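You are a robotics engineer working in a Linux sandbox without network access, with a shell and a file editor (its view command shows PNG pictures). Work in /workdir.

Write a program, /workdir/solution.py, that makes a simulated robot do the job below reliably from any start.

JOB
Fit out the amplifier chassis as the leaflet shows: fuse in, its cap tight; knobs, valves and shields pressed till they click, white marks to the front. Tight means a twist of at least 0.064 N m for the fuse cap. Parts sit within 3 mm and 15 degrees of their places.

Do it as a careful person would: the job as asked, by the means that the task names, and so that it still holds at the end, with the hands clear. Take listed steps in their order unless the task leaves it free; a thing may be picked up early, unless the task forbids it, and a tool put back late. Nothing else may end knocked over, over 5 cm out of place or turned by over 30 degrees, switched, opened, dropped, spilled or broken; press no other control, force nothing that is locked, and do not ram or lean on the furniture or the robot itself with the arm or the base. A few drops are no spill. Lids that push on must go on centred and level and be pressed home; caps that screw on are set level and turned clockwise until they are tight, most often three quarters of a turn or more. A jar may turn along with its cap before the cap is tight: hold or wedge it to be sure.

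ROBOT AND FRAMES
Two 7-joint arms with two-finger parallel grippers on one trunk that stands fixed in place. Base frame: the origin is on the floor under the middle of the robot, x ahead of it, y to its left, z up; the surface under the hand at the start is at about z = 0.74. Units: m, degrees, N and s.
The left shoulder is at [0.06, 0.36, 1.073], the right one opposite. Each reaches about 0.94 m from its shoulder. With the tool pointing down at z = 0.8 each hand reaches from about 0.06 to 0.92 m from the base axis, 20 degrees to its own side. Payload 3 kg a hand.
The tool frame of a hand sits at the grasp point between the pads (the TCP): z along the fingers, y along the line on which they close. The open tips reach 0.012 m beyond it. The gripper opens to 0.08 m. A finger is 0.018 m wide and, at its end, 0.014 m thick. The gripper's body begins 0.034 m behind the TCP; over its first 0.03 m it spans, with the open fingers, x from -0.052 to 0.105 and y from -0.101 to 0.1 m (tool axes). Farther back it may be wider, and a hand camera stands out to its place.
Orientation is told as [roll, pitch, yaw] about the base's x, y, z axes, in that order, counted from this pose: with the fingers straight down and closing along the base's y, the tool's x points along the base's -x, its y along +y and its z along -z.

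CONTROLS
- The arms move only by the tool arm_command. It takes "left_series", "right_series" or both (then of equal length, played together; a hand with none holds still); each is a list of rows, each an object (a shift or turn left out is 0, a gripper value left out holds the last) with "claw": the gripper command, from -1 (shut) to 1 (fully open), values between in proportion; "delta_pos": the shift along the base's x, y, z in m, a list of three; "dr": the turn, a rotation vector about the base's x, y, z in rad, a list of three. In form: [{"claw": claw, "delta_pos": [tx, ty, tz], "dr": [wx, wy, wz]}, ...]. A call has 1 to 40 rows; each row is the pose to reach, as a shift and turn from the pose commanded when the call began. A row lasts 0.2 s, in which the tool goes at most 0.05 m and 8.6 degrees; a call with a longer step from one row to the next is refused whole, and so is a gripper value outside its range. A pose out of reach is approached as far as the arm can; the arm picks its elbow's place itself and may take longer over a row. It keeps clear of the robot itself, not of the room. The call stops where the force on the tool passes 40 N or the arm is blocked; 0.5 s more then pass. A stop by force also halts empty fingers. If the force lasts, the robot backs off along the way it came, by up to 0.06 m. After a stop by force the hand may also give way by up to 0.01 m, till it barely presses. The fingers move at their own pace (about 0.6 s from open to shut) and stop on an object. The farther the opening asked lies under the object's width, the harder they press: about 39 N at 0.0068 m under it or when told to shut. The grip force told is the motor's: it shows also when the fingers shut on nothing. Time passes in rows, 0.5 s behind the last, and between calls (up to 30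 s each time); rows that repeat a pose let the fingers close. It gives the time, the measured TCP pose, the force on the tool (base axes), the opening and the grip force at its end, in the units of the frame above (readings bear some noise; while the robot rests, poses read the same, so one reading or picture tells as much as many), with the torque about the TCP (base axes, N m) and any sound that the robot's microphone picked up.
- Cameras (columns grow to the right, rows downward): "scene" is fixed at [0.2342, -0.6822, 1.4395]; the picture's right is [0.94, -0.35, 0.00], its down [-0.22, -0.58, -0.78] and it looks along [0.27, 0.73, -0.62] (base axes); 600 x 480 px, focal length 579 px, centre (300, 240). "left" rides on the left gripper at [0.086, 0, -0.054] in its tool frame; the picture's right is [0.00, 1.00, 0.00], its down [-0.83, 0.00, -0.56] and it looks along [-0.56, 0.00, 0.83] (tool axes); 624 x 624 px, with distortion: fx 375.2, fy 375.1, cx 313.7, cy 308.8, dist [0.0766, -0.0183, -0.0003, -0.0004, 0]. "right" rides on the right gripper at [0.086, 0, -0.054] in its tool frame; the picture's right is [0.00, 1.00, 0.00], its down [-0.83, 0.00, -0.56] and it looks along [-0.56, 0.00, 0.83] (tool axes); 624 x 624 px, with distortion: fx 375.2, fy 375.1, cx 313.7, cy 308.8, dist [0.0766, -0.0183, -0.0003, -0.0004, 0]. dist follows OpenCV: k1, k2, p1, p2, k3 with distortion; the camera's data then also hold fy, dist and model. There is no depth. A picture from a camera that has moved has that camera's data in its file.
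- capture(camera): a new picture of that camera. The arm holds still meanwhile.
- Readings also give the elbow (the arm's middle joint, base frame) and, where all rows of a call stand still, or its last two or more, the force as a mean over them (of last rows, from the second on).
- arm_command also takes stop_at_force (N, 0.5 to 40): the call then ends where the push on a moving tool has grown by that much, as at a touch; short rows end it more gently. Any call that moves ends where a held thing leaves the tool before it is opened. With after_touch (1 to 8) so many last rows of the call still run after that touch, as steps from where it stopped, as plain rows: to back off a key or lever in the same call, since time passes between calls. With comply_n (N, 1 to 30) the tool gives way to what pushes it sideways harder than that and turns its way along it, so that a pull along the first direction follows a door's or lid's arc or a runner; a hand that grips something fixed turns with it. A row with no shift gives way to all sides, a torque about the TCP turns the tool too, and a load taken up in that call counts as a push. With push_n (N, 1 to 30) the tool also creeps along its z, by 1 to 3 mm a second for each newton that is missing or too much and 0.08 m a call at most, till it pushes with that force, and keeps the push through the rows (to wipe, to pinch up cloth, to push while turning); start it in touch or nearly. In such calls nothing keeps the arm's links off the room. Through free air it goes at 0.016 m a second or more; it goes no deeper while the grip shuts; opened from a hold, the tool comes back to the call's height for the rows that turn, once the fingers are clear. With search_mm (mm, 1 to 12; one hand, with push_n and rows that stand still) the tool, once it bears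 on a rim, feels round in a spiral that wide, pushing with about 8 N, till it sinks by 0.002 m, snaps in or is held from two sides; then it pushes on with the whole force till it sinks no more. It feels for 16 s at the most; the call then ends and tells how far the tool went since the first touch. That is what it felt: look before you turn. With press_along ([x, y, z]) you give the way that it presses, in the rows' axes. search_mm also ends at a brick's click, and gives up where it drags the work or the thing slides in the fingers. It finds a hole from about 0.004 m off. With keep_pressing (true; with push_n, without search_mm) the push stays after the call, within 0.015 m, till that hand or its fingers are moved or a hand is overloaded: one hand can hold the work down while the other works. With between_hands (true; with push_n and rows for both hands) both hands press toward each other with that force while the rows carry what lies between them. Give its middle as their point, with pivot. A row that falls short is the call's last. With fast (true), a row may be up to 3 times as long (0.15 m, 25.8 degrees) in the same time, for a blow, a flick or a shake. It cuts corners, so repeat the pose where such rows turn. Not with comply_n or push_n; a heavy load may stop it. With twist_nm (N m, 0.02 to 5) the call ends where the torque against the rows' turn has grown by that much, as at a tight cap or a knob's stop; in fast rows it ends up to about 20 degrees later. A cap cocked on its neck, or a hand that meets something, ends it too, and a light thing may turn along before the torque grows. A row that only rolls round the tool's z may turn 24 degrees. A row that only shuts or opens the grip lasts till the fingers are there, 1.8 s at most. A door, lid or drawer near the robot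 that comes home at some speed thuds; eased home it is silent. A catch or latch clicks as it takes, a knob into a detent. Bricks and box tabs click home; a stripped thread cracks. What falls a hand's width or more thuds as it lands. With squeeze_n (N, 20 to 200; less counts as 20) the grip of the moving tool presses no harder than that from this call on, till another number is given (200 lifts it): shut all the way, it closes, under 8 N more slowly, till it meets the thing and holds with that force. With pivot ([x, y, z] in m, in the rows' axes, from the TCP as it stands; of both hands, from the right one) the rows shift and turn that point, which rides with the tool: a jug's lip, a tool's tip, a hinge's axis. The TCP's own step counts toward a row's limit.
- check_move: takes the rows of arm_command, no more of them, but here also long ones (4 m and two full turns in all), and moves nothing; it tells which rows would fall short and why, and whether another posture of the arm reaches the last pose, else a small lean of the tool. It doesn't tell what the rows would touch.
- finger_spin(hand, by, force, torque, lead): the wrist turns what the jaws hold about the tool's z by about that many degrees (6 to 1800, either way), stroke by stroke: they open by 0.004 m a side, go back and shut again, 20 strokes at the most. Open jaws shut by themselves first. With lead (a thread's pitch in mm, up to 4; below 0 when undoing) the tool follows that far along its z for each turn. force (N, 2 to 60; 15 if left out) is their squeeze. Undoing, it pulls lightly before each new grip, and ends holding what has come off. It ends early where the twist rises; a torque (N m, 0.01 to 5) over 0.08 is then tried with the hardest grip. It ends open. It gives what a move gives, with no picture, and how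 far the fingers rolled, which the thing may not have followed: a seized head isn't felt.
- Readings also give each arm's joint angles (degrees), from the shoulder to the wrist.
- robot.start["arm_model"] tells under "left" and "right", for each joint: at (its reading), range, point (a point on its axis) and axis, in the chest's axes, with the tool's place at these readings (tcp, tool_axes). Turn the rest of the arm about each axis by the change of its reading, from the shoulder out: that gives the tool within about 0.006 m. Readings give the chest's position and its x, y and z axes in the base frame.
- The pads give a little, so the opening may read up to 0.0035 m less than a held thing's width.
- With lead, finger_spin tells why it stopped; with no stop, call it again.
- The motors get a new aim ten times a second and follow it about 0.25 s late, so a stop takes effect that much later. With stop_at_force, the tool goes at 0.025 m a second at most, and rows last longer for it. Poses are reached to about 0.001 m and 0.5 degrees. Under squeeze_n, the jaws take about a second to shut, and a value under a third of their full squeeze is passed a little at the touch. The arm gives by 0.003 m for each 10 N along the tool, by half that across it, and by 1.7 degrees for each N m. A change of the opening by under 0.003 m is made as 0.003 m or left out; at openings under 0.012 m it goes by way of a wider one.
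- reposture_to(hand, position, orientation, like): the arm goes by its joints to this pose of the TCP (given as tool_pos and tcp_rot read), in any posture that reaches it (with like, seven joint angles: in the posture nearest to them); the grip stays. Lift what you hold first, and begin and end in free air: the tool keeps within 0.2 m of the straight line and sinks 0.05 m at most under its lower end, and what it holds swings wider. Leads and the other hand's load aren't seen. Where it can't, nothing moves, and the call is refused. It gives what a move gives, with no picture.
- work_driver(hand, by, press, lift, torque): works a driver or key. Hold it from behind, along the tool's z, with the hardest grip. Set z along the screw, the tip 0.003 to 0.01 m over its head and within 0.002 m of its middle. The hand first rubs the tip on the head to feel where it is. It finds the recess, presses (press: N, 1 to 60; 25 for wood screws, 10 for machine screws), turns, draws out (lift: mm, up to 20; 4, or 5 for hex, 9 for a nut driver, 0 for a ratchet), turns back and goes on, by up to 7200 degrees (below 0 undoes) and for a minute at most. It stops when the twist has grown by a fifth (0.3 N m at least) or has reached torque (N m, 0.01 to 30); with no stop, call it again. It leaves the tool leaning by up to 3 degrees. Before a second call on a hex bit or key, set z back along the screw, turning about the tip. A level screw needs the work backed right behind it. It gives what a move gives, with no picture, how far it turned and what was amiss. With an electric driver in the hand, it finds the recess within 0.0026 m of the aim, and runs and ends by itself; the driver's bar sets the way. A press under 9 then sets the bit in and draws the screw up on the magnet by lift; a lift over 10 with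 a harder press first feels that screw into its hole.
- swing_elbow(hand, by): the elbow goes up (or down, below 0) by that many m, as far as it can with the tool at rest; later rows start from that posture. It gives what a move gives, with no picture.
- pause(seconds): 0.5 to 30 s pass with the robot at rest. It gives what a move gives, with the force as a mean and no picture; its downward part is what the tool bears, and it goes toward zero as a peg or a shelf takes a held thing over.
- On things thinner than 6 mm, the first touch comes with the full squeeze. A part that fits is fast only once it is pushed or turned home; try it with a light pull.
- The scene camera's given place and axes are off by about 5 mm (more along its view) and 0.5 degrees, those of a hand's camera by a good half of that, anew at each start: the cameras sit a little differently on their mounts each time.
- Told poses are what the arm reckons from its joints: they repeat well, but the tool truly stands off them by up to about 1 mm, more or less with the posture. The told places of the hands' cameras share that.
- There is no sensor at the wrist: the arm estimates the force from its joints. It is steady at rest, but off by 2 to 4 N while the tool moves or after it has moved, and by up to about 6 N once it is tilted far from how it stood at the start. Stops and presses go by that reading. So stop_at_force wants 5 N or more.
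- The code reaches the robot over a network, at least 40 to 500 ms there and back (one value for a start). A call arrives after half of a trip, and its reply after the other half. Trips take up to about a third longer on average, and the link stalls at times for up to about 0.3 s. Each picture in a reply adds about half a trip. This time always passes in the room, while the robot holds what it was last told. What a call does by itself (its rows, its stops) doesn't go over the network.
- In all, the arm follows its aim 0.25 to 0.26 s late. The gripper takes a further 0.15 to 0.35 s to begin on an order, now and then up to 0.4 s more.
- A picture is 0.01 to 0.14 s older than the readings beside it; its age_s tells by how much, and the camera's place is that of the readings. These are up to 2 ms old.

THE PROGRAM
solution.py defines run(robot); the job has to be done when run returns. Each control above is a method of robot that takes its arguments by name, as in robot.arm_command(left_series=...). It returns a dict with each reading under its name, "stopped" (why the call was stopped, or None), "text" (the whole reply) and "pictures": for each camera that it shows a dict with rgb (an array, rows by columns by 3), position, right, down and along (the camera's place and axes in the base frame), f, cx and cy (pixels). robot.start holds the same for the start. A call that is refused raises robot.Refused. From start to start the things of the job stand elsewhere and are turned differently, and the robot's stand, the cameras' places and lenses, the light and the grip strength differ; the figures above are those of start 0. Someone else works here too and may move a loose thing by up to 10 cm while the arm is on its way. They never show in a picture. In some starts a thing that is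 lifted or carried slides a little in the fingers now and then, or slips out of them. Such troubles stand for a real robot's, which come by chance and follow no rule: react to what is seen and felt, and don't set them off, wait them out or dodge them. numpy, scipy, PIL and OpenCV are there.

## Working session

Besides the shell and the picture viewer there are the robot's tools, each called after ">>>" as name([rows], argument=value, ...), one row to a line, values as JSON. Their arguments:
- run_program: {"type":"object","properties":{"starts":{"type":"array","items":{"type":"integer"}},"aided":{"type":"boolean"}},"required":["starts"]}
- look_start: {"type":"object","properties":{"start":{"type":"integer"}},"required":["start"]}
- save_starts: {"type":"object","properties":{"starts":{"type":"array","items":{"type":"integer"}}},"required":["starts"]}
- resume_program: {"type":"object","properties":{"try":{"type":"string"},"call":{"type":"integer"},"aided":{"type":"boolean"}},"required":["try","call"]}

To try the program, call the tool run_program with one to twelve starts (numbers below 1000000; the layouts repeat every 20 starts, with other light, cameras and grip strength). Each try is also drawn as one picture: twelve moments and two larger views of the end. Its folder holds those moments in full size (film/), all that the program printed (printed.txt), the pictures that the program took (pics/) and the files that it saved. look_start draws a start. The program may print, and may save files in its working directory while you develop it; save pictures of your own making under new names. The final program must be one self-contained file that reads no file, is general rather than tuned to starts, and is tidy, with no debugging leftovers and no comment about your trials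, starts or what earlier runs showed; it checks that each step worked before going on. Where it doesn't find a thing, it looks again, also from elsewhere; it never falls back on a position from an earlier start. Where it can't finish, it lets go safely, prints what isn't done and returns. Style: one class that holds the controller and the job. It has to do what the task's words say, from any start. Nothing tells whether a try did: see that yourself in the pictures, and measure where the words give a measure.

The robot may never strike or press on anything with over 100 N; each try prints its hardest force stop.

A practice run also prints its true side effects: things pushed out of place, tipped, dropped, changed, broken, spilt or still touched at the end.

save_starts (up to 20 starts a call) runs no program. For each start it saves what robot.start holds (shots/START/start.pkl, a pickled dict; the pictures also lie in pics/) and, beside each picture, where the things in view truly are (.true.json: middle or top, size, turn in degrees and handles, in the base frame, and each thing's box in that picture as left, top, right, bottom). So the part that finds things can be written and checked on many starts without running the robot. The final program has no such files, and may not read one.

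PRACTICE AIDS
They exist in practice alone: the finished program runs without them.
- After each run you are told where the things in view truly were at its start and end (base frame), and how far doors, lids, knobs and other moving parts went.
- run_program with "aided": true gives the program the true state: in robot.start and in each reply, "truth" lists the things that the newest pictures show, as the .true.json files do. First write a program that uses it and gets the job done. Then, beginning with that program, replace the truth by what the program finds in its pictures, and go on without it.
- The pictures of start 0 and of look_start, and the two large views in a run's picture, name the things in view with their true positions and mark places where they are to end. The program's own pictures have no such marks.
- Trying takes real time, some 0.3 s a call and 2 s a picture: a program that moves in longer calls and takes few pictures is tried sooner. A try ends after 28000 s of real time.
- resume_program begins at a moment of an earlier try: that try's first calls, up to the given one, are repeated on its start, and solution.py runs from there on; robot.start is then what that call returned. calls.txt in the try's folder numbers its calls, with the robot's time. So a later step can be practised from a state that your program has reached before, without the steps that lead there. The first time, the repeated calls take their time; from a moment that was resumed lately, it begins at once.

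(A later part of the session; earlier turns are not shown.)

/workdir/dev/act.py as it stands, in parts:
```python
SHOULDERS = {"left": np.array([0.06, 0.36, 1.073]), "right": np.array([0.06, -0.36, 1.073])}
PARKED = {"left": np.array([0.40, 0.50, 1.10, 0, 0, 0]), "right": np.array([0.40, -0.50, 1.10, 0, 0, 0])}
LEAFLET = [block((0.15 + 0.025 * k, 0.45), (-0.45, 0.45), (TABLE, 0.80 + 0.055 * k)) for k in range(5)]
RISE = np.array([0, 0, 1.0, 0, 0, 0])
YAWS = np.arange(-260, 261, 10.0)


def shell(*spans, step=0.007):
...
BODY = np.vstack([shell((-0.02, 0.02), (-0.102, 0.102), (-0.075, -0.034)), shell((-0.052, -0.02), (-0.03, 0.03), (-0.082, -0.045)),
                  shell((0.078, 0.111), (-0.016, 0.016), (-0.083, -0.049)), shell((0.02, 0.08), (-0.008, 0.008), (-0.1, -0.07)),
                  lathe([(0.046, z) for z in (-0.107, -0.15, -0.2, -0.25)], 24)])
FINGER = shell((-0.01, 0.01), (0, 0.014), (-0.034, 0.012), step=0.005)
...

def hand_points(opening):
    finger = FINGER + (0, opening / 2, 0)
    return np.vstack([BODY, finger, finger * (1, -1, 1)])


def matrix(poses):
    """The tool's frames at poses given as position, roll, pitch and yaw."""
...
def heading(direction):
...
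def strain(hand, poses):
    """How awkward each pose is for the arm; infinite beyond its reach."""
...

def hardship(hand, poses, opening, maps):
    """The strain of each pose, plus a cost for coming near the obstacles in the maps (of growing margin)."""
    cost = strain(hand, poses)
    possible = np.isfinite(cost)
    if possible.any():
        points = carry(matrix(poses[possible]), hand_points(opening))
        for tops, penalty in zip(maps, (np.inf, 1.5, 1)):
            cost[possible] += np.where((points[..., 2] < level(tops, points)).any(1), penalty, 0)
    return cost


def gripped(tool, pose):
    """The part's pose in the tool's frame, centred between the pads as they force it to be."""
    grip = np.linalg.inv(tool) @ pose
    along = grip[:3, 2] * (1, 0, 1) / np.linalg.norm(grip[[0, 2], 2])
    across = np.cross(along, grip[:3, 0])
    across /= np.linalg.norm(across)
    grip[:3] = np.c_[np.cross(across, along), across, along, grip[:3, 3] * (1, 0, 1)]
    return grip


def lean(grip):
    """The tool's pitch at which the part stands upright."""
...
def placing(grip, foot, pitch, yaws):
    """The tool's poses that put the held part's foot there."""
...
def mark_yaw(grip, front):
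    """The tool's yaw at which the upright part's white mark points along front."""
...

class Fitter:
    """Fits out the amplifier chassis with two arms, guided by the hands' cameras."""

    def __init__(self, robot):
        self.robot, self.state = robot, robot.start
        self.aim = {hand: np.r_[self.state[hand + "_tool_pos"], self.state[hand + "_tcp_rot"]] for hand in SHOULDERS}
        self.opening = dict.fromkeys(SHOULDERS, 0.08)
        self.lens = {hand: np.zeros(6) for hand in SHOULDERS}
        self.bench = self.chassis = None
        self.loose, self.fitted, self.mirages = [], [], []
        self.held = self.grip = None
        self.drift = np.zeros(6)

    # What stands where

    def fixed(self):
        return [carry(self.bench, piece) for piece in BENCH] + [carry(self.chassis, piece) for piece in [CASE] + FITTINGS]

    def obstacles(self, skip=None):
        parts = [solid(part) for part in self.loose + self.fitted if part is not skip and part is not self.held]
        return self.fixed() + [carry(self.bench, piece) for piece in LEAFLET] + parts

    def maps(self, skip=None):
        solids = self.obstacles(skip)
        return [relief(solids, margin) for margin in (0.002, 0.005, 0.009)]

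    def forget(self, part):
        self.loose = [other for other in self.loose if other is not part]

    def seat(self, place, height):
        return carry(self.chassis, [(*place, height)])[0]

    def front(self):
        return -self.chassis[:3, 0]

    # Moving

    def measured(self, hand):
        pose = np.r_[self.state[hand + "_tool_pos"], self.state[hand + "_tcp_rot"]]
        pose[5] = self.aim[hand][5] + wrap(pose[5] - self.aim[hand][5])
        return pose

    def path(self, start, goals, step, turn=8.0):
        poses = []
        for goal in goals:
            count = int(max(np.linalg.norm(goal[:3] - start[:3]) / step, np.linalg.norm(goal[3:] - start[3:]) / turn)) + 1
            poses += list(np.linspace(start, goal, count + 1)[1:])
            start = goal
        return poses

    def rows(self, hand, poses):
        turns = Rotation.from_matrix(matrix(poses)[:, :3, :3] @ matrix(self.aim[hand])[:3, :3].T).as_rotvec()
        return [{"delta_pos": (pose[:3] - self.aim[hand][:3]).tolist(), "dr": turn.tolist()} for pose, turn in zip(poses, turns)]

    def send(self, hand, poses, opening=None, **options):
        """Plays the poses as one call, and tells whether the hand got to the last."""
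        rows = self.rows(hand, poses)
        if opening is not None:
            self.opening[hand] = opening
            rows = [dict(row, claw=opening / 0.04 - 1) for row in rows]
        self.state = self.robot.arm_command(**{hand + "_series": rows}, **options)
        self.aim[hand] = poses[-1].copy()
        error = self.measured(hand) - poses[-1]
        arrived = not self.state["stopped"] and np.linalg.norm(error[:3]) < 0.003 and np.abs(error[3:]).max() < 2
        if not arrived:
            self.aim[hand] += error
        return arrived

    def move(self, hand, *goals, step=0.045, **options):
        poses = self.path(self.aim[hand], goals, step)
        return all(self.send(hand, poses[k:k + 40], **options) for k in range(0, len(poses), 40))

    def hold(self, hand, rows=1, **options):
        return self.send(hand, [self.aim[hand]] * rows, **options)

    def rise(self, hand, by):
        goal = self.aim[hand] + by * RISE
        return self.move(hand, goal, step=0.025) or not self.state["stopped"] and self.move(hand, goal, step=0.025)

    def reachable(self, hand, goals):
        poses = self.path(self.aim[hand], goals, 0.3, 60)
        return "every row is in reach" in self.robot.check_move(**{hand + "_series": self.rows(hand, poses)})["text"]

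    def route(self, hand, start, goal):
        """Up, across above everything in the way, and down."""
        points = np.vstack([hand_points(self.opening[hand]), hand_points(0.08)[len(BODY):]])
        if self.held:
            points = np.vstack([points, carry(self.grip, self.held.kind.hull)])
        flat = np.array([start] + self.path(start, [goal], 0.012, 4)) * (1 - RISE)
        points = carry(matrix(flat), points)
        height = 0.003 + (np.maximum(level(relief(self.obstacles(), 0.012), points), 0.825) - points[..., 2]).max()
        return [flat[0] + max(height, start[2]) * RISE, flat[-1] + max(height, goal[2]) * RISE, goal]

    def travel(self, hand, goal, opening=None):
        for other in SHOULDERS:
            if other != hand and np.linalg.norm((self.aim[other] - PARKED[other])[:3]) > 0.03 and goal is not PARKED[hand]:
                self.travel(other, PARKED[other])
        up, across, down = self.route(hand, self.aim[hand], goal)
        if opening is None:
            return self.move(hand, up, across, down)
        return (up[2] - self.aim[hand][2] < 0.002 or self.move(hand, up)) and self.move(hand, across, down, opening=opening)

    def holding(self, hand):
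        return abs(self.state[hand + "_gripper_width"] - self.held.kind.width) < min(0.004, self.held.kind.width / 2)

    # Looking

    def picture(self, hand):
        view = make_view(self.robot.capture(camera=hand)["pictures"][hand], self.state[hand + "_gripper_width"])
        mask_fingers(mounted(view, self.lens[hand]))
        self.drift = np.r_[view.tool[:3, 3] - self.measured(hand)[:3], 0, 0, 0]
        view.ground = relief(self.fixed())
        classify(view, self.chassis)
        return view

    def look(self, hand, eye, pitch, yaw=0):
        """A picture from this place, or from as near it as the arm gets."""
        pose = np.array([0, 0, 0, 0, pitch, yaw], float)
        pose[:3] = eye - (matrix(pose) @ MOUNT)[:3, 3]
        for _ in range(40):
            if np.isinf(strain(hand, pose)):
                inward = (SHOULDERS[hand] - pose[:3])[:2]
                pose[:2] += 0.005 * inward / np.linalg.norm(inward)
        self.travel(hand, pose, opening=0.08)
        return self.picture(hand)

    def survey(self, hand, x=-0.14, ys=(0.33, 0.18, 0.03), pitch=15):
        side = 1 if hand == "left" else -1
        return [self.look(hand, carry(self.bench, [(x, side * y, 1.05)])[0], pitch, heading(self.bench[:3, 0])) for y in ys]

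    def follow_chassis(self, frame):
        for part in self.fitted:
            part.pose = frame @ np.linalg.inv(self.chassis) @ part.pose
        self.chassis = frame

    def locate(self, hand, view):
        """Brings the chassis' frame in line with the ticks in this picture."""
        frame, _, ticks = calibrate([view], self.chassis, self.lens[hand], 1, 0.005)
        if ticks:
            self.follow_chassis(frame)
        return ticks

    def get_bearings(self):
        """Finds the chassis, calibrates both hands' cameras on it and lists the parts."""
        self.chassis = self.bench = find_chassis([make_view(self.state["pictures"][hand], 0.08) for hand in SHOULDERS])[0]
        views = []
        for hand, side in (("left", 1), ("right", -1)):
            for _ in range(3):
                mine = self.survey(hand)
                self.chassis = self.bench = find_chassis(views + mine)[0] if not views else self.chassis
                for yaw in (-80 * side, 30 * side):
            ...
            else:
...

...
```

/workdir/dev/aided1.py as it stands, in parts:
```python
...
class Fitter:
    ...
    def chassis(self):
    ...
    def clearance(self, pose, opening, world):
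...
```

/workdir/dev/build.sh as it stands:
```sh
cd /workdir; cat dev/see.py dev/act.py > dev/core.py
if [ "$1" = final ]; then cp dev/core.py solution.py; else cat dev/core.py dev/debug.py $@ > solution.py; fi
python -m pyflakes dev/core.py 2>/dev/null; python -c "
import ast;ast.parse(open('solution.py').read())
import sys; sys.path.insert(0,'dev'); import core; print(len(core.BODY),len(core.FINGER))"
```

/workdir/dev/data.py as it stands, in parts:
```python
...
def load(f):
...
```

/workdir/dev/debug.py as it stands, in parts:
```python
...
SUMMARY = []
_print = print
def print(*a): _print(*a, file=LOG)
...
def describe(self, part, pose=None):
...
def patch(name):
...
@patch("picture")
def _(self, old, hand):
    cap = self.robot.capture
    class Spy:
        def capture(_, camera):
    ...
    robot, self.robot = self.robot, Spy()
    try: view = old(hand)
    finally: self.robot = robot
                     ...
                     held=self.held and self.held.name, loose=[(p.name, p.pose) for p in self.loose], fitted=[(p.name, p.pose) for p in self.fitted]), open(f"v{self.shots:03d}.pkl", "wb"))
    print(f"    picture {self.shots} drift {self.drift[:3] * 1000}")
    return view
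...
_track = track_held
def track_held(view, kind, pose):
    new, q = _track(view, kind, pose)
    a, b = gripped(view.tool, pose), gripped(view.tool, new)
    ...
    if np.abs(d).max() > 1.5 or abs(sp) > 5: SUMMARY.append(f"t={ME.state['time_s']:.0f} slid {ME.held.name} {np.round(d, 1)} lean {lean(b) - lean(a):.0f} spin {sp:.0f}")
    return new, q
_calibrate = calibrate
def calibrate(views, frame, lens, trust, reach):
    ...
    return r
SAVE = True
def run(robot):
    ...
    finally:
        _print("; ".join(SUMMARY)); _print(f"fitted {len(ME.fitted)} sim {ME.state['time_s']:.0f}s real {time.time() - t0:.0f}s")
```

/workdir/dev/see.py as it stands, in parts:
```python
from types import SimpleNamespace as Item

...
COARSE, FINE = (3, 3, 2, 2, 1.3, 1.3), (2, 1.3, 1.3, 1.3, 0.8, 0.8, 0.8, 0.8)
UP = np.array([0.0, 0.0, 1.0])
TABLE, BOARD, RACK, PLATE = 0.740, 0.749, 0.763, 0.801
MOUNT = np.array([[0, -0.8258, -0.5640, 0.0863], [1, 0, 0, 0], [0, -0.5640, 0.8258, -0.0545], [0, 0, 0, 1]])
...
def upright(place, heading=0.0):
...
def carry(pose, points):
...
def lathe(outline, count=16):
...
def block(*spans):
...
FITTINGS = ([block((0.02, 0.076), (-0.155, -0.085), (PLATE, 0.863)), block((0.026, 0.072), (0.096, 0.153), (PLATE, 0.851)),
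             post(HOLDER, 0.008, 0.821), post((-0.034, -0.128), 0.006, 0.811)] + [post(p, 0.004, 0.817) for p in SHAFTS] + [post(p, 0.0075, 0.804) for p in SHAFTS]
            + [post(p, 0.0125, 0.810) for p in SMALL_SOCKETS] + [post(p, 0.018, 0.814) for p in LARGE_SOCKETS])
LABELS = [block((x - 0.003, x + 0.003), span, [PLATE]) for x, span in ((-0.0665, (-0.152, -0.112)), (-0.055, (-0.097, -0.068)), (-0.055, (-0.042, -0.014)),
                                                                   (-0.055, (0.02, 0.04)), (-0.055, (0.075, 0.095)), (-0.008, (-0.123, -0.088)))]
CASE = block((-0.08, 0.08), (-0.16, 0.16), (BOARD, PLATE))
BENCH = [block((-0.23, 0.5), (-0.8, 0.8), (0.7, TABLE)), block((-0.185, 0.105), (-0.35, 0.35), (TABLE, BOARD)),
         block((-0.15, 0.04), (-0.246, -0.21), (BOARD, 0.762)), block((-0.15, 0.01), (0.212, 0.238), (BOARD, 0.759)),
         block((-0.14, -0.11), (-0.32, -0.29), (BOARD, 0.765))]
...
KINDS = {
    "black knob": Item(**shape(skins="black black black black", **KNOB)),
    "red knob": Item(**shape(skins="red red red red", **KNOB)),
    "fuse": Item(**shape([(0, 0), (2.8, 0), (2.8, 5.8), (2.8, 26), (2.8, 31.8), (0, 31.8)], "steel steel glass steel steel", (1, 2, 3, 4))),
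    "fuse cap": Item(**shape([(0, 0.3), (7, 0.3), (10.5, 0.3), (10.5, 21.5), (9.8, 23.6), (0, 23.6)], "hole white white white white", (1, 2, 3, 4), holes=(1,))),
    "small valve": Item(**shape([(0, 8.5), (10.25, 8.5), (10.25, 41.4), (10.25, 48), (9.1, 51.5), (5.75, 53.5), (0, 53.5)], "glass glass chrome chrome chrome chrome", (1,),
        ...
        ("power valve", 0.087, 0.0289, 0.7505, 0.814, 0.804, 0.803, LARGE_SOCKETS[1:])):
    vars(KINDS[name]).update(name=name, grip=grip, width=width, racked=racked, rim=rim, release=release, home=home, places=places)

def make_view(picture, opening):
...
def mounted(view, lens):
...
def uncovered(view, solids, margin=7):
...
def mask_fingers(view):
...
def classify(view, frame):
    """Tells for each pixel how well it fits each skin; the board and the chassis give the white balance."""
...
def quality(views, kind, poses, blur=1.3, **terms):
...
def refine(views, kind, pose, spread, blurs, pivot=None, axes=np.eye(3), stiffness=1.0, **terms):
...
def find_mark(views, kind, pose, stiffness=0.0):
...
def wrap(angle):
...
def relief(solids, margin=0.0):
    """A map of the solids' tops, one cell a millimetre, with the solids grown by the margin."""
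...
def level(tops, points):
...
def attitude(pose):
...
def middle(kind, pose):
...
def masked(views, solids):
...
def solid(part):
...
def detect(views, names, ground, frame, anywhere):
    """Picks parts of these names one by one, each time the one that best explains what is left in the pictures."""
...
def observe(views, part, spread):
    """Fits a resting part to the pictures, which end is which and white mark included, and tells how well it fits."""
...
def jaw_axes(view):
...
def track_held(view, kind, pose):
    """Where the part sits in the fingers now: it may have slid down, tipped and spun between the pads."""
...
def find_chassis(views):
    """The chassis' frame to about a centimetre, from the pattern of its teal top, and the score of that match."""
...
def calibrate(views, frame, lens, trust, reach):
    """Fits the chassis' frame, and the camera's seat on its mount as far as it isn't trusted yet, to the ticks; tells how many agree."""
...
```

```bash
cd /workdir && python - <<'E'
s=open('dev/act.py').read()
head=s[:s.index('class Fitter')]
head=head.replace('''def hand_points(opening):
    finger = FINGER + (0, opening / 2, 0)
    return np.vstack([BODY, finger, finger * (1, -1, 1)])
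''','''def fingers(opening):
    finger = FINGER + (0, opening / 2, 0)
    return np.vstack([finger, finger * (1, -1, 1)])
''')
a=head.index('def hardship'); b=head.index('def gripped')
head=head[:a]+'''def clearance(poses, points, tops):
    """How far the lowest of these points of the hand stays above the map at each pose."""
    points = carry(matrix(poses), points)
    return (points[..., 2] - level(tops, points)).min(-1)


def hardship(hand, poses, opening, maps):
    """The strain and pitch of each pose, plus a cost for coming near the obstacles in the maps (of growing margin)."""
    cost = strain(hand, poses) + np.abs(poses[:, 4]) / 15
    possible = np.isfinite(cost)
    if possible.any():
        points = carry(matrix(poses[possible]), np.vstack([BODY, fingers(opening)]))
        for tops, penalty in zip(maps, (np.inf, 1.5, 1)):
            cost[possible] += np.where((points[..., 2] < level(tops, points)).any(1), penalty, 0)
    return cost


'''+head[b:]
body='''class Fitter:
    """Fits out the amplifier chassis with two arms, guided by the hands' cameras."""

    def __init__(self, robot):
        self.robot, self.state = robot, robot.start
        self.aim = {hand: np.r_[self.state[hand + "_tool_pos"], self.state[hand + "_tcp_rot"]] for hand in SHOULDERS}
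        self.opening = dict.fromkeys(SHOULDERS, 0.08)
        self.lens = {hand: np.zeros(6) for hand in SHOULDERS}
        self.grips_seen = dict.fromkeys(SHOULDERS, 0)
        self.offset = np.zeros(6)  # from the tool's reading to its place as the last picture has it
        self.bench = self.chassis = None
        self.loose, self.fitted, self.mirages, self.barred = [], [], [], []
        self.held = self.grip = None
        self.clicked = False

    # What stands where

    def fixed(self):
        return [carry(self.bench, piece) for piece in BENCH] + [carry(self.chassis, piece) for piece in [CASE] + FITTINGS]

    def others(self, part):
        return [other for other in self.loose + self.fitted if other is not part and other is not self.held]

    def obstacles(self, part=None):
        return self.fixed() + [carry(self.bench, piece) for piece in LEAFLET] + [solid(other) for other in self.others(part)]

    def maps(self, part=None):
        return [relief(self.obstacles(part), margin) for margin in (0.002, 0.005, 0.009)]

    def forget(self, part):
        self.loose = [other for other in self.loose if other is not part]

    def seat(self, place, height):
        return carry(self.chassis, [(*place, height)])[0]

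    def front(self):
        return -self.chassis[:3, 0]

    # Moving

    def measured(self, hand):
        pose = np.r_[self.state[hand + "_tool_pos"], self.state[hand + "_tcp_rot"]]
        pose[5] = self.aim[hand][5] + wrap(pose[5] - self.aim[hand][5])
        return pose

    def width(self, hand):
        return self.state[hand + "_gripper_width"]

    def holding(self, hand):
        return self.width(hand) > self.held.kind.width / 2

    def path(self, start, goals, step, turn=8.0):
        poses = []
        for goal in goals:
            count = int(max(np.linalg.norm(goal[:3] - start[:3]) / step, np.linalg.norm(goal[3:] - start[3:]) / turn)) + 1
            poses += list(np.linspace(start, goal, count + 1)[1:])
            start = goal
        return poses

    def rows(self, hand, poses):
        turns = Rotation.from_matrix(matrix(poses)[:, :3, :3] @ matrix(self.aim[hand])[:3, :3].T).as_rotvec()
        return [{"delta_pos": (pose[:3] - self.aim[hand][:3]).tolist(), "dr": turn.tolist()} for pose, turn in zip(poses, turns)]

    def send(self, hand, poses, opening=None, **options):
        """Plays the poses as one call, and tells whether the hand got to the last."""
        rows = self.rows(hand, poses)
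        if opening is not None:
            self.opening[hand] = min(opening, 0.08)
            rows = [dict(row, claw=self.opening[hand] / 0.04 - 1) for row in rows]
        self.state = self.robot.arm_command(**{hand + "_series": rows}, **options)
        self.clicked |= "snap" in self.state["text"]
        self.aim[hand] = poses[-1].copy()
        error = self.measured(hand) - poses[-1]
        arrived = not self.state["stopped"] and np.linalg.norm(error[:3]) < 0.003 and np.abs(error[3:]).max() < 2
        if not arrived or "push_n" in options:
            self.aim[hand] += error
        return arrived

    def move(self, hand, *goals, step=0.045, **options):
        poses = self.path(self.aim[hand], goals, step)
        return all(self.send(hand, poses[k:k + 40], **options) for k in range(0, len(poses), 40))

    def hold(self, hand, rows=1, **options):
        return self.send(hand, [self.aim[hand]] * rows, **options)

    def rise(self, hand, by=0.04):
        goal = self.measured(hand) + by * RISE
        return any(self.move(hand, goal, step=0.02) for _ in range(2))

    def route(self, hand, start, goal):
        """Up, across above everything in the way, and down."""
        points = np.vstack([BODY, fingers(self.opening[hand]), fingers(0.08)] + ([carry(self.grip, self.held.kind.hull)] if self.held else []))
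        flat = np.array([start] + self.path(start, [goal], 0.012, 4)) * (1 - RISE)
        height = 0.003 - clearance(flat, points, np.maximum(relief(self.obstacles(), 0.012), PLATE + 0.024)).min()
        return [flat[0] + max(height, start[2]) * RISE, flat[-1] + max(height, goal[2]) * RISE, goal]

    def park(self, hand):
        if np.linalg.norm((self.aim[hand] - PARKED[hand])[:3]) > 0.03:
            self.move(hand, *self.route(hand, self.aim[hand], PARKED[hand]))

    def make_room(self, hand):
        self.park("left" if hand == "right" else "right")

    def travel(self, hand, goal, opening=None):
        self.make_room(hand)
        up, across, down = self.route(hand, self.aim[hand], goal)
        if opening is None:
            return self.move(hand, up, across, down)
        return (up[2] - self.aim[hand][2] < 0.002 or self.move(hand, up)) and self.move(hand, across, down, opening=opening)

    def reachable(self, hand, goals):
        self.make_room(hand)
        poses = self.path(self.aim[hand], goals, 0.3, 60)
        return "every row is in reach" in self.robot.check_move(**{hand + "_series": self.rows(hand, poses)})["text"]

    # Looking

    def picture(self, hand, subject=None):
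        """A new picture, with the fingers blanked out, and also the parts in front of the subject under the hand."""
        view = make_view(self.robot.capture(camera=hand)["pictures"][hand], self.width(hand))
        mask_fingers(mounted(view, self.lens[hand]))
        self.offset = np.r_[view.tool[:3, 3] - self.measured(hand)[:3], 0, 0, 0]
        view.ground = relief(self.fixed())
        classify(view, self.chassis)
        if subject:
            near = np.linalg.norm((view.tool[:3, 3] - view.eye)[:2]) - 0.015
            view.free *= uncovered(view, [solid(part) for part in self.others(subject) if np.linalg.norm((part.pose[:3, 3] - view.eye)[:2]) < near], 3)
        return view

    def look(self, hand, eye, pitch, yaw=0):
        """A picture from this place, or from as near it as the arm gets."""
        pose = np.array([0, 0, 0, 0, pitch, yaw], float)
        pose[:3] = eye - (matrix(pose) @ MOUNT)[:3, 3]
        for _ in range(40):
            if np.isinf(strain(hand, pose)):
                inward = (SHOULDERS[hand] - pose[:3])[:2]
                pose[:2] += 0.005 * inward / np.linalg.norm(inward)
        self.travel(hand, pose, opening=None if self.held else 0.08)
        return self.picture(hand)

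    def survey(self, hand, x=-0.16, ys=(0.33, 0.18, 0.03), pitch=15):
        side = 1 if hand == "left" else -1
        return [self.look(hand, carry(self.bench, [(x, side * y, 1.05)])[0], pitch, heading(self.bench[:3, 0])) for y in ys]

    def locate(self, hand, view, frame=None, reach=0.005):
        """Brings the chassis' frame in line with the ticks in this picture, and tells whether it shows any."""
        frame, _, ticks = calibrate([view], self.chassis if frame is None else frame, self.lens[hand], 1, reach)
        if ticks >= 2:
            for part in self.fitted:
                part.pose = frame @ np.linalg.inv(self.chassis) @ part.pose
            self.chassis = frame
        return ticks >= 2

    def relocate(self, hand):
        """Finds the chassis anew from above."""
        view = self.look(hand, self.seat((-0.16, 0), 1.08), 5)
        return self.locate(hand, view, find_chassis([view])[0], 0.012)

    def get_bearings(self):
        """Finds the chassis, calibrates both hands' cameras on it and lists the parts."""
        views = [make_view(self.state["pictures"][hand], 0.08) for hand in SHOULDERS]
        self.chassis, score = find_chassis(views)
        for hand, shoulder in SHOULDERS.items():
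            self.bench = self.chassis
            if score < 0.6:
                views.append(self.look(hand, (0.38, shoulder[1] / 2, 1.22), 5))
                self.chassis, score = find_chassis(views)
        views = []
        for hand in SHOULDERS:
            mine = self.calibrate_camera(hand)
            if not mine:
                return False
            views += mine
        for view in views:
            view.ground = relief(self.fixed())
            classify(view, self.chassis)
        self.take_stock(views)
        return True

    def calibrate_camera(self, hand):
        """Fits the camera's seat on its mount to pictures of the chassis from several sides, and returns these."""
        side = 1 if hand == "left" else -1
        for attempt in range(3):
            self.bench = self.chassis
            views = self.survey(hand, x=-0.16 - 0.04 * attempt)
            frame, score = find_chassis(views)
            if score > 0.6:
                self.chassis = self.bench = frame
            for yaw in (-80 * side, 30 * side):
                views.append(self.look(hand, self.seat((-0.03, 0.02 + 0.02 * side), 0.98) - 0.1 * upright(UP, yaw)[:3, 0], -5, yaw))
            frame, lens, ticks = calibrate(views, self.chassis, self.lens[hand], 0, 0.012)
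            if ticks >= 15:
                self.chassis, self.bench, self.lens[hand] = frame, frame, lens
                return [mounted(view, lens) for view in views]
        return []

    def take_stock(self, views):
        """Checks the loose parts against the pictures, and looks in them for those that are missing."""
        self.loose = [part for part in self.loose if observe(views, part, 2) > 0.3]
        mirages = [a for a, b in combinations(self.mirages, 2) if np.linalg.norm(middle(a.kind, a.pose) - middle(b.kind, b.pose)) < 0.015]
        for anywhere in (False, True):
            known = self.loose + self.fitted
            missing = [name for name, kind in KINDS.items() for _ in kind.places[sum(part.name == name for part in known):]]
            covered = [carry(self.chassis, piece) for piece in FITTINGS + LABELS] + [solid(part) for part in known + mirages]
            found = detect(masked(views, covered), missing, views[0].ground, self.bench, anywhere) if missing else []
            for part in found:
                observe(views, part, 1)
            self.loose += found

    def search(self, name):
        """The next loose part of this kind; looks for it again, also from elsewhere, if there is none."""
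        for stands in ([], [{}], [dict(x=-0.26, ys=(0.36, 0.12), pitch=20), dict(x=0.0, ys=(0.36, 0.12), pitch=25)]):
            if stands:
                self.take_stock([view for hand in SHOULDERS for stand in stands for view in self.survey(hand, **stand)])
            parts = [part for part in self.loose if part.name == name]
            if parts:
                return max(parts, key=lambda part: (part.pose[2, 3] > PLATE - 0.005, attitude(part.pose) == "standing", -part.pose[0, 3]))
        return None

    # Planning

    def grasps(self, part, pitches, ground):
        """The tool's poses that straddle the part near its upper end, raised as far as the fingertips need."""
        kind, way = part.kind, attitude(part.pose)
        point = carry(part.pose, [(kind.length - kind.grip if way == "inverted" else kind.grip) * UP])[0]
        yaws = heading(part.pose[:3, 2]) + np.arange(-360, 361, 180) if way == "lying" else YAWS
        poses = np.array([(*point, 0, pitch, yaw) for pitch in pitches for yaw in yaws])
        poses[:, 2] += np.clip(TIP_GAP - clearance(poses, fingers(kind.width), ground), 0, 0.015 if way == "lying" else 0.007)
        return poses

    def puts(self, kind, grip, foot, pitch, yaws, ground):
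        """The tool's poses that put the held part down there, raised as far as the fingertips need."""
        poses = placing(grip, foot, pitch, yaws)
        poses[:, 2] += np.clip(TIP_GAP - clearance(poses, fingers(kind.width), ground), 0, 0.008)
        return poses

    def stations(self, part):
        """Free level spots on the board and the chassis to set a part down on."""
        solids = self.obstacles(part)
        spots = carry(self.bench, block(np.arange(-0.165, 0.09, 0.005), np.arange(-0.33, 0.33, 0.005), [0]))
        spots[:, 2] = level(relief(solids), spots)
        around = level(relief(solids, 0.001), spots[:, None] + lathe([(r, 0) for r in (0.008, 0.016, part.kind.radius + 0.008)]))
        spots = spots[(np.ptp(around, axis=1) < 0.001) & (np.abs(spots[:, 2:] - (BOARD, PLATE)).min(1) < 0.001)]
        cramped = level(relief(solids, 0.045), spots) > spots[:, 2] + 0.02
        spots, chosen = spots[np.argsort(cramped + np.linalg.norm((spots - self.seat((-0.16, 0), 0))[:, :2], axis=1))], []
        while len(spots) and len(chosen) < 12:
            chosen.append(spots[0])
            spots = spots[np.linalg.norm(spots - spots[0], axis=1) > 0.06]
        return np.array(chosen)

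    def transfers(self, part, feet, way, maps, final):
        """The ways to take the part and put it down standing or lying with its foot at one of these points, the easiest first."""
        kind, ground, found = part.kind, relief(self.fixed()), []
        takes = self.grasps(part, (0, -5, -10, -20, -30, 15) if final else np.arange(-50, 56, 5), ground)
        grips = [gripped(tool, part.pose) for tool in matrix(takes)]
        pitches = np.array([lean(grip) - (way == "lying") * np.copysign(90, lean(grip)) for grip in grips])
        usable = np.flatnonzero(np.abs(pitches) < 58)
        for hand in SHOULDERS:
            costs = hardship(hand, takes[usable], kind.width + 0.014, maps)
            for barred in self.barred:
                costs[(barred.hand == hand) & (np.abs(takes[usable] - barred.take) < (0.01, 0.01, 0.01, 1, 8, 15)).all(1)] = np.inf
            ranks = np.argsort(costs + np.abs(pitches[usable]) / 15)[:min(np.isfinite(costs).sum(), 150 if final else 12)]
            for cost, k in zip(costs[ranks], usable[ranks]):
                grip, yaws = grips[k], YAWS if final else YAWS[::2]
                if final and kind.marked:
                    yaws = mark_yaw(grip, self.front()) + np.array([-360, 0, 360])
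                    cost += 0.7 * (grip[0, 0] < 0.3)
                for foot in feet:
                    puts = placing(grip, foot, pitches[k], yaws) if final else self.puts(kind, grip, foot, pitches[k], yaws, ground)
                    totals = cost + hardship(hand, puts, kind.width + 0.008, maps) + np.abs(yaws - takes[k, 5]) / 360
                    found += [Item(cost=total, hand=hand, take=takes[k], put=put, grip=grip, way=way, final=final)
                              for total, put in zip(totals, puts) if total < np.inf]
        return sorted(found, key=lambda transfer: transfer.cost)

    def plans(self, part, place, maps, stops):
        """First transfers that lead to the seat by way of so many stops on the bench."""
        if not stops:
            if attitude(part.pose) == "standing":
                yield from self.transfers(part, [self.seat(place, part.kind.release)], "standing", maps, True)[:40:4]
            return
        for way in ("standing", "lying")[:stops]:
            feet = self.stations(part) + (way == "lying") * part.kind.radius * UP
            tried = []
            for transfer in self.transfers(part, feet, way, maps, False):
                pose = matrix(transfer.put) @ transfer.grip
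                turn = pose[:3, 2 if way == "lying" else 0] * (way == "lying" or part.kind.marked)
                if len(tried) < 10 and all(np.linalg.norm(pose[:3, 3] - foot) > 0.03 or np.linalg.norm(turn - other) > 0.7 for foot, other in tried):
                    tried.append((pose[:3, 3], turn))
                    if next(self.plans(Item(name=part.name, kind=part.kind, pose=pose), place, maps, stops - 1), None):
                        yield transfer

    def plan(self, part, place):
        maps = self.maps(part)
        for stops in range(3):
            for transfer in self.plans(part, place, maps, stops):
                take, put = transfer.take, transfer.put
                if self.reachable(transfer.hand, [take + 0.1 * RISE, take, take + 0.1 * RISE, put + 0.07 * RISE, put]):
                    return transfer
        return None

    def stance(self, hand, point, reach, opening, span, part):
        """The easiest pose with the tool's axis on this point, this far beyond the TCP, that leaves room for so many steps clockwise."""
        maps, options = self.maps(part), []
        for pitch in (0, -5, -10, -20, -30):
            poses = placing(upright(reach * UP), point, pitch, YAWS)
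            costs = np.convolve(hardship(hand, poses, opening, maps) + np.abs(YAWS - self.aim[hand][5]) / 180, np.ones(span + 1), "valid")
            options += zip(costs, poses[span:])
        cost, pose = min(options, key=lambda option: option[0])
        return pose - self.offset if cost < np.inf else None

    # Handling

    def approach(self, part, transfer):
        """Goes down over the part under the camera's eye, and tells whether it rests as planned."""
        hand, kind, planned, views = transfer.hand, part.kind, part.pose, []
        for height, slack in ((0.10, 0.012), (0.035, 0.004)):
            before = middle(kind, part.pose)
            pose = transfer.take + height * RISE + np.r_[before - middle(kind, planned), 0, 0, 0]
            if not (self.move(hand, pose) if views else self.travel(hand, pose, kind.width + 0.014)):
                self.barred.append(transfer)
                return False
            views.append(self.picture(hand, part))
            if observe(views[-1:], part, 250 * slack) < 0.3 or np.linalg.norm(middle(kind, part.pose) - before) > slack:
                self.forget(part)
                self.mirages.append(part)
                self.robot.pause(seconds=3)
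                return False
        observe(views, part, 1)
        turn = (part.pose[:3, :3] * planned[:3, :3]).sum(0)[0 if kind.marked and attitude(planned) == "standing" else 2]
        return np.linalg.norm(middle(kind, part.pose) - middle(kind, planned)) < 0.005 and turn > 0.99

    def take(self, part, transfer):
        """Grips the part, and measures how it sits in the fingers and how these sit before the camera."""
        hand, kind, prone = transfer.hand, part.kind, attitude(part.pose) == "lying"
        grasps = self.grasps(part, [transfer.take[4]], relief(self.fixed()))
        pose = grasps[np.abs(grasps[:, 5] - transfer.take[5]).argmin()] - self.offset - prone * max(0.006 - kind.radius, 0) * RISE
        self.move(hand, pose + 0.03 * RISE, pose, step=0.01, stop_at_force=10)
        if np.linalg.norm((self.measured(hand) - pose)[:3]) > 0.003:
            self.barred.append(transfer)
            self.rise(hand)
            return False
        self.hold(hand, opening=0.0)
        self.held, self.grip = part, gripped(matrix(self.measured(hand) + self.offset), part.pose)
        if abs(self.width(hand) - kind.width) > min(0.004, kind.width / 2):
            self.let_go(hand)
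            self.forget(part)
            self.mirages.append(part)
            return False
        view = self.picture(hand, part)
        pivot = (view.tool[:3, 3] - part.pose[:3, 3]) @ part.pose[:3, 2]
        pose = refine([view], kind, view.tool @ self.grip, (0.7, 0.7, 0.3 * prone, 0, prone, 0, 3), FINE, pivot, jaw_axes(view), faces=False)
        self.grip = gripped(view.tool, pose)
        self.grips_seen[hand] += 1
        self.lens[hand][0] -= (carry(pose, [pivot * UP])[0] - view.tool[:3, 3]) @ view.tool[:3, 1] / self.grips_seen[hand]
        return True

    def let_go(self, hand):
        """Opens the fingers and lifts them clear; a part that has left them before is struck off the list."""
        part = self.held
        if self.holding(hand):
            part.pose = matrix(self.measured(hand) + self.offset) @ self.grip
        else:
            self.forget(part)
        self.hold(hand, opening=max(self.width(hand), part.kind.width) + 0.008)
        self.held = self.grip = None
        self.rise(hand)

    def check_grip(self, hand):
        """Looks at the held part, which may have slipped in the fingers; returns the picture, or None if the part is gone."""
        if not self.holding(hand):
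            return None
        view = self.picture(hand, self.held)
        self.grip = gripped(view.tool, track_held(view, self.held.kind, view.tool @ self.grip))
        return view

    def foot_height(self, hand):
        return (matrix(self.measured(hand) + self.offset) @ self.grip)[2, 3]

    def set_down(self, hand, put, way):
        """Puts the held part down on the bench, till it touches."""
        part, foot = self.held, (matrix(put) @ self.grip)[:3, 3]
        if self.travel(hand, put + 0.02 * RISE) and self.check_grip(hand) and way == "standing":
            foot[2] = level(relief(self.fixed()), foot)
            put = placing(self.grip, foot, lean(self.grip), [put[5]])[0] - self.offset
        if self.holding(hand) and self.move(hand, put + 0.012 * RISE):
            self.move(hand, put - 0.002 * RISE, step=0.002, stop_at_force=5)
        self.let_go(hand)
        if way == "standing":
            part.pose = upright(np.r_[part.pose[:2, 3], foot[2]], heading(part.pose[:3, 0]))

    def lay_aside(self, hand):
        """Stands the held part on the handiest free spot."""
        kind, ground = self.held.kind, relief(self.fixed())
        puts = np.vstack([self.puts(kind, self.grip, foot, lean(self.grip), YAWS, ground) for foot in self.stations(self.held)])
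        costs = hardship(hand, puts, kind.width + 0.008, self.maps()) + np.abs(puts[:, 5] - self.aim[hand][5]) / 180
        self.set_down(hand, puts[costs.argmin()], "standing")

    def lined_up(self, place, yaw):
        """The pose in which the held part stands in its seat, its mark to the front if the hand has room for that; None if it has none."""
        kind, tops = self.held.kind, relief(self.obstacles(), 0.001)
        yaws = [yaw + wrap(mark_yaw(self.grip, self.front()) - yaw) * kind.marked, yaw]
        poses = placing(self.grip, self.seat(place, kind.release), lean(self.grip), yaws)
        return next(iter(poses[clearance(poses, np.vstack([BODY, fingers(kind.width + 0.008)]), tops) > 0] - self.offset), None)

    def enter(self, hand, place, yaw):
        """Lines the held part up over its seat and feels it in, as far as it goes without force."""
        kind = self.held.kind
        hover = (level(relief(self.obstacles()), self.seat(place, 0)) + 0.014 - kind.release) * RISE
        for looks in range(4):
            pose = self.lined_up(place, yaw)
            if pose is None:
                return False
            if looks == 3 or looks and np.linalg.norm((pose + hover - self.aim[hand]) / (0.0015, 0.0015, 0.003, 2, 2, 6)) < 1:
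                break
            view = (self.move if looks else self.travel)(hand, pose + hover) and self.check_grip(hand)
            if not view:
                return False
            if not self.locate(hand, view) and not looks:
                self.relocate(hand)
                pose = self.lined_up(place, yaw)
                if pose is None or not self.travel(hand, pose + hover):
                    return False
        self.clicked = False
        self.move(hand, pose + hover, pose, step=0.002, stop_at_force=6)
        for options in (dict(rows=5, push_n=8), dict(rows=3, push_n=10, search_mm=5)):
            if self.holding(hand) and self.foot_height(hand) > kind.rim - 0.003:
                self.hold(hand, press_along=[0, 0, -1], **options)
        return self.holding(hand) and self.foot_height(hand) < kind.rim - 0.003

    def seated(self, hand, part, place, height):
        """Looks whether the released part stands on its place, its foot no higher than this, with its mark to the front."""
        view, kind = self.picture(hand, part), part.kind
        self.locate(hand, view)
        poses = np.array([upright(self.seat(place, z), heading(part.pose[:3, 0])) for z in np.arange(kind.home - 0.001, kind.rim + 0.004, 0.001)])
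        pose = refine([view], kind, poses[quality([view], kind, poses, paint=False).argmax()], (0.3, 0.3, 0.5, 0.3, 0.3, 0, 0), FINE, paint=False, faces=False)
        if kind.marked:
            pose = refine([view], kind, find_mark([view], kind, pose, 0.3), (0.3, 0.3, 0.3, 0.3, 0.3, 0, 3), FINE[3:], faces=False)
        part.pose = upright(self.seat(place, pose[2, 3]), heading(pose[:3, 0]))
        askew = abs(wrap(heading(pose[:3, 0]) - heading(self.front()))) * kind.marked
        return quality([view], kind, pose[None])[0] > 0.3 and pose[2, 3] < height + 0.002 and askew < 9

    def press(self, hand, part, place):
        """Pushes on the part's top with the shut fingertips till it clicks."""
        pose = self.stance(hand, self.seat(place, part.kind.release + part.kind.length), 0.013, 0.0, 0, part)
        if pose is None:
            return False
        for force in (28, 36):
            if not self.clicked and self.travel(hand, pose + 0.018 * RISE, opening=0.0) and self.move(hand, pose + 0.004 * RISE):
                self.move(hand, pose - 0.022 * RISE, step=0.0012, stop_at_force=force)
                self.rise(hand, 0.02)
        part.pose = upright(self.seat(place, part.kind.home if self.clicked else part.kind.release), heading(part.pose[:3, 0]))
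        return self.clicked

    def tighten(self, hand, part, place):
        """Screws the cap down, stroke by stroke, until the twist has stood well above that of an empty stroke twice in a row."""
        opening, twists = part.kind.width + 0.009, []
        start = self.stance(hand, self.seat(place, part.kind.home + part.kind.grip), 0, opening, 6, part)
        if start is None or not self.travel(hand, start + 0.03 * RISE, opening):
            return False
        stroke = [start - (0, 0, 0.001 * share, 0, 0, 60 * share) for share in (0.25, 0.5, 0.75, 1, 1, 1)]
        while len(twists) < 30 and (len(twists) < 3 or min(twists[-2:]) < twists[0] + 0.1):
            if not self.move(hand, start, step=0.02):
                break
            self.hold(hand, opening=0.0 if twists else opening)
            self.send(hand, stroke)
            twists.append(self.state[hand + "_wrist_torque"][2])
            self.hold(hand, opening=opening)
        self.rise(hand)
        return len(twists) > 2 and min(twists[-2:]) >= twists[0] + 0.1

    def carry_over(self, part, place, transfer):
        """Does one transfer, and tells whether it has left the part in its seat."""
        hand = transfer.hand
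        if not (self.approach(part, transfer) and self.take(part, transfer)):
            return False
        if not transfer.final:
            self.set_down(hand, transfer.put, transfer.way)
            return False
        entered = any(self.holding(hand) and self.enter(hand, place, transfer.put[5]) for _ in range(3))
        if entered or not self.holding(hand):
            self.let_go(hand)
        else:
            self.lay_aside(hand)
        return entered and (part.name == "shield" or self.seated(hand, part, place, part.kind.release))

    def fit(self, name, place):
        """Brings a part of this kind to its place and makes it fast; after a mishap it starts over from where the part is."""
        self.mirages, self.barred = [], []
        for _ in range(14):
            part = self.search(name)
            transfer = part and self.plan(part, place)
            if not transfer:
                return False
            hand = transfer.hand
            if self.carry_over(part, place, transfer) and (name in ("fuse", "fuse cap") or self.press(hand, part, place)):
                self.forget(part)
                self.fitted.append(part)
                return name != "fuse cap" or self.tighten(hand, part, place) and self.seated(hand, part, place, part.kind.home)
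        return False

    def run(self):
        steps = [(name, place) for name, kind in KINDS.items() for place in kind.places]
        undone = []
        if not self.get_bearings():
            print("Not done: nothing is fitted, the chassis wasn't found.")
            return
        for name, place in steps:
            if any(place == other for _, other in undone) or not self.fit(name, place):
                undone.append((name, place))
        for hand in SHOULDERS:
            self.park(hand)
        print("Not done: " + ", ".join(name for name, _ in undone) if undone else "All parts are fitted.")


def run(robot):
    Fitter(robot).run()
'''
head=head.replace("YAWS = np.arange(-260, 261, 10.0)\n","YAWS = np.arange(-260, 261, 10.0)\nTIP_GAP = 0.0028\n")
open('dev/act.py','w').write(head+body)
s=open('dev/see.py').read()
s=s.replace("from types import","from itertools import combinations\nfrom types import")
s=s.replace("vars(KINDS[name]).update(name=name, ","vars(KINDS[name]).update(")
open('dev/see.py','w').write(s)
s=open('dev/debug.py').read()
s=s.replace('''def _(self, old, hand):
    cap =''','''def _(self, old, hand, subject=None):
    cap =''').replace("view = old(hand)","view = old(hand, subject)").replace("drift {self.drift[:3] * 1000}","offset {self.offset[:3] * 1000}")
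s=s.replace("new, q = _track(view, kind, pose)","new = _track(view, kind, pose); q = quality([view], kind, new[None], paint=False, faces=False)[0]").replace("    return new, q\n","    return new\n")
s=s.replace('''SAVE = True''','''@patch("seated")
def _(self, old, hand, part, place, height):
    r = old(hand, part, place, height)
    print(f"   seated {r} q {quality([self.view], part.kind, part.pose[None])[0]:.2f} dz {1000 * (part.pose[2, 3] - height):.1f}", describe(self, part))
    if not r: SUMMARY.append(f"t={self.state['time_s']:.0f} not seated {part.name}")
    return r
@patch("take")
def _(self, old, part, transfer):
    l0 = self.lens[transfer.hand][0]; r = old(part, transfer)
    if r: print(f"   took lens {1000 * (self.lens[transfer.hand][0] - l0):.2f} lean {lean(self.grip):.1f}", describe(self, part, self.view.tool @ self.grip))
    else: SUMMARY.append(f"t={self.state['time_s']:.0f} take failed {part.name}")
    return r
@patch("enter")
def _(self, old, hand, place, yaw):
    r = old(hand, place, yaw); t = self.state["text"]
    print(f"   entered {r} foot {1000 * self.foot_height(hand):.1f}")
    SEARCHES.append(self.held.name[:2] + ("s" if "first touch" in t else "") + ("" if r else "!"))
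    return r
@patch("press")
def _(self, old, hand, part, place):
    r = old(hand, part, place)
    if not r: SUMMARY.append(f"t={self.state['time_s']:.0f} no click {part.name}")
    return r
for _name in ("relocate", "lay_aside"):
    patch(_name)(lambda self, old, hand, n=_name: SUMMARY.append(f"t={self.state['time_s']:.0f} {n}") or old(hand))
SEARCHES = []
SAVE = True''')
s=s.replace('''_print(f"fitted {len(ME.fitted)} sim''','''_print(" ".join(SEARCHES), f"| fitted {len(ME.fitted)} sim''')
open('dev/debug.py','w').write(s)
E
sh dev/build.sh; python -m pyflakes dev/core.py; ls shots | head -30
```

```text
1125 168
0
1
10
11
12
13
14
15
16
17
18
19
2
3
4
5
6
7
8
9
python3.13: No module named pyflakes
```

```bash
cd /workdir && ls shots/0 shots/0/pics; python - <<'E'
import json,glob
for l in range(20):
    T={}
    for f in glob.glob(f'shots/{l}/pics/*.true.json'):
        d=json.load(open(f)); d=d if isinstance(d,list) else d.get('things',d)
        for t in d:
            if t.get('tilt',0)>20: T[t['name']]={k:v for k,v in t.items() if k not in('box','name')}
    if l in(0,3,16): print(l,T)
E
```

```text
shots/0:
pics
start.pkl

shots/0/pics:
000_left.json
000_left.png
000_left.true.json
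000_right.json
000_right.png
000_right.true.json
000_scene.json
000_scene.png
000_scene.true.json
0 {'valve shield': {'centre': [0.442, 0.386, 0.764], 'size': [0.029, 0.029, 0.061], 'yaw': 11.0, 'tilt': 90, 'foot_top_z': [0.749, 0.778]}, 'fuse cap': {'centre': [0.527, -0.306, 0.75], 'size': [0.021, 0.021, 0.024], 'yaw': 178.0, 'tilt': 88, 'foot_top_z': [0.736, 0.764]}}
3 {'fuse cap': {'centre': [0.485, -0.256, 0.75], 'size': [0.021, 0.021, 0.024], 'yaw': 180.0, 'tilt': 90, 'foot_top_z': [0.737, 0.763]}}
16 {'valve shield': {'centre': [0.364, 0.234, 0.764], 'size': [0.029, 0.029, 0.061], 'yaw': -40.0, 'tilt': 90, 'foot_top_z': [0.749, 0.778]}, 'fuse cap': {'centre': [0.278, -0.301, 0.75], 'size': [0.021, 0.021, 0.024], 'yaw': -95.0, 'tilt': 90, 'foot_top_z': [0.736, 0.765]}}
```

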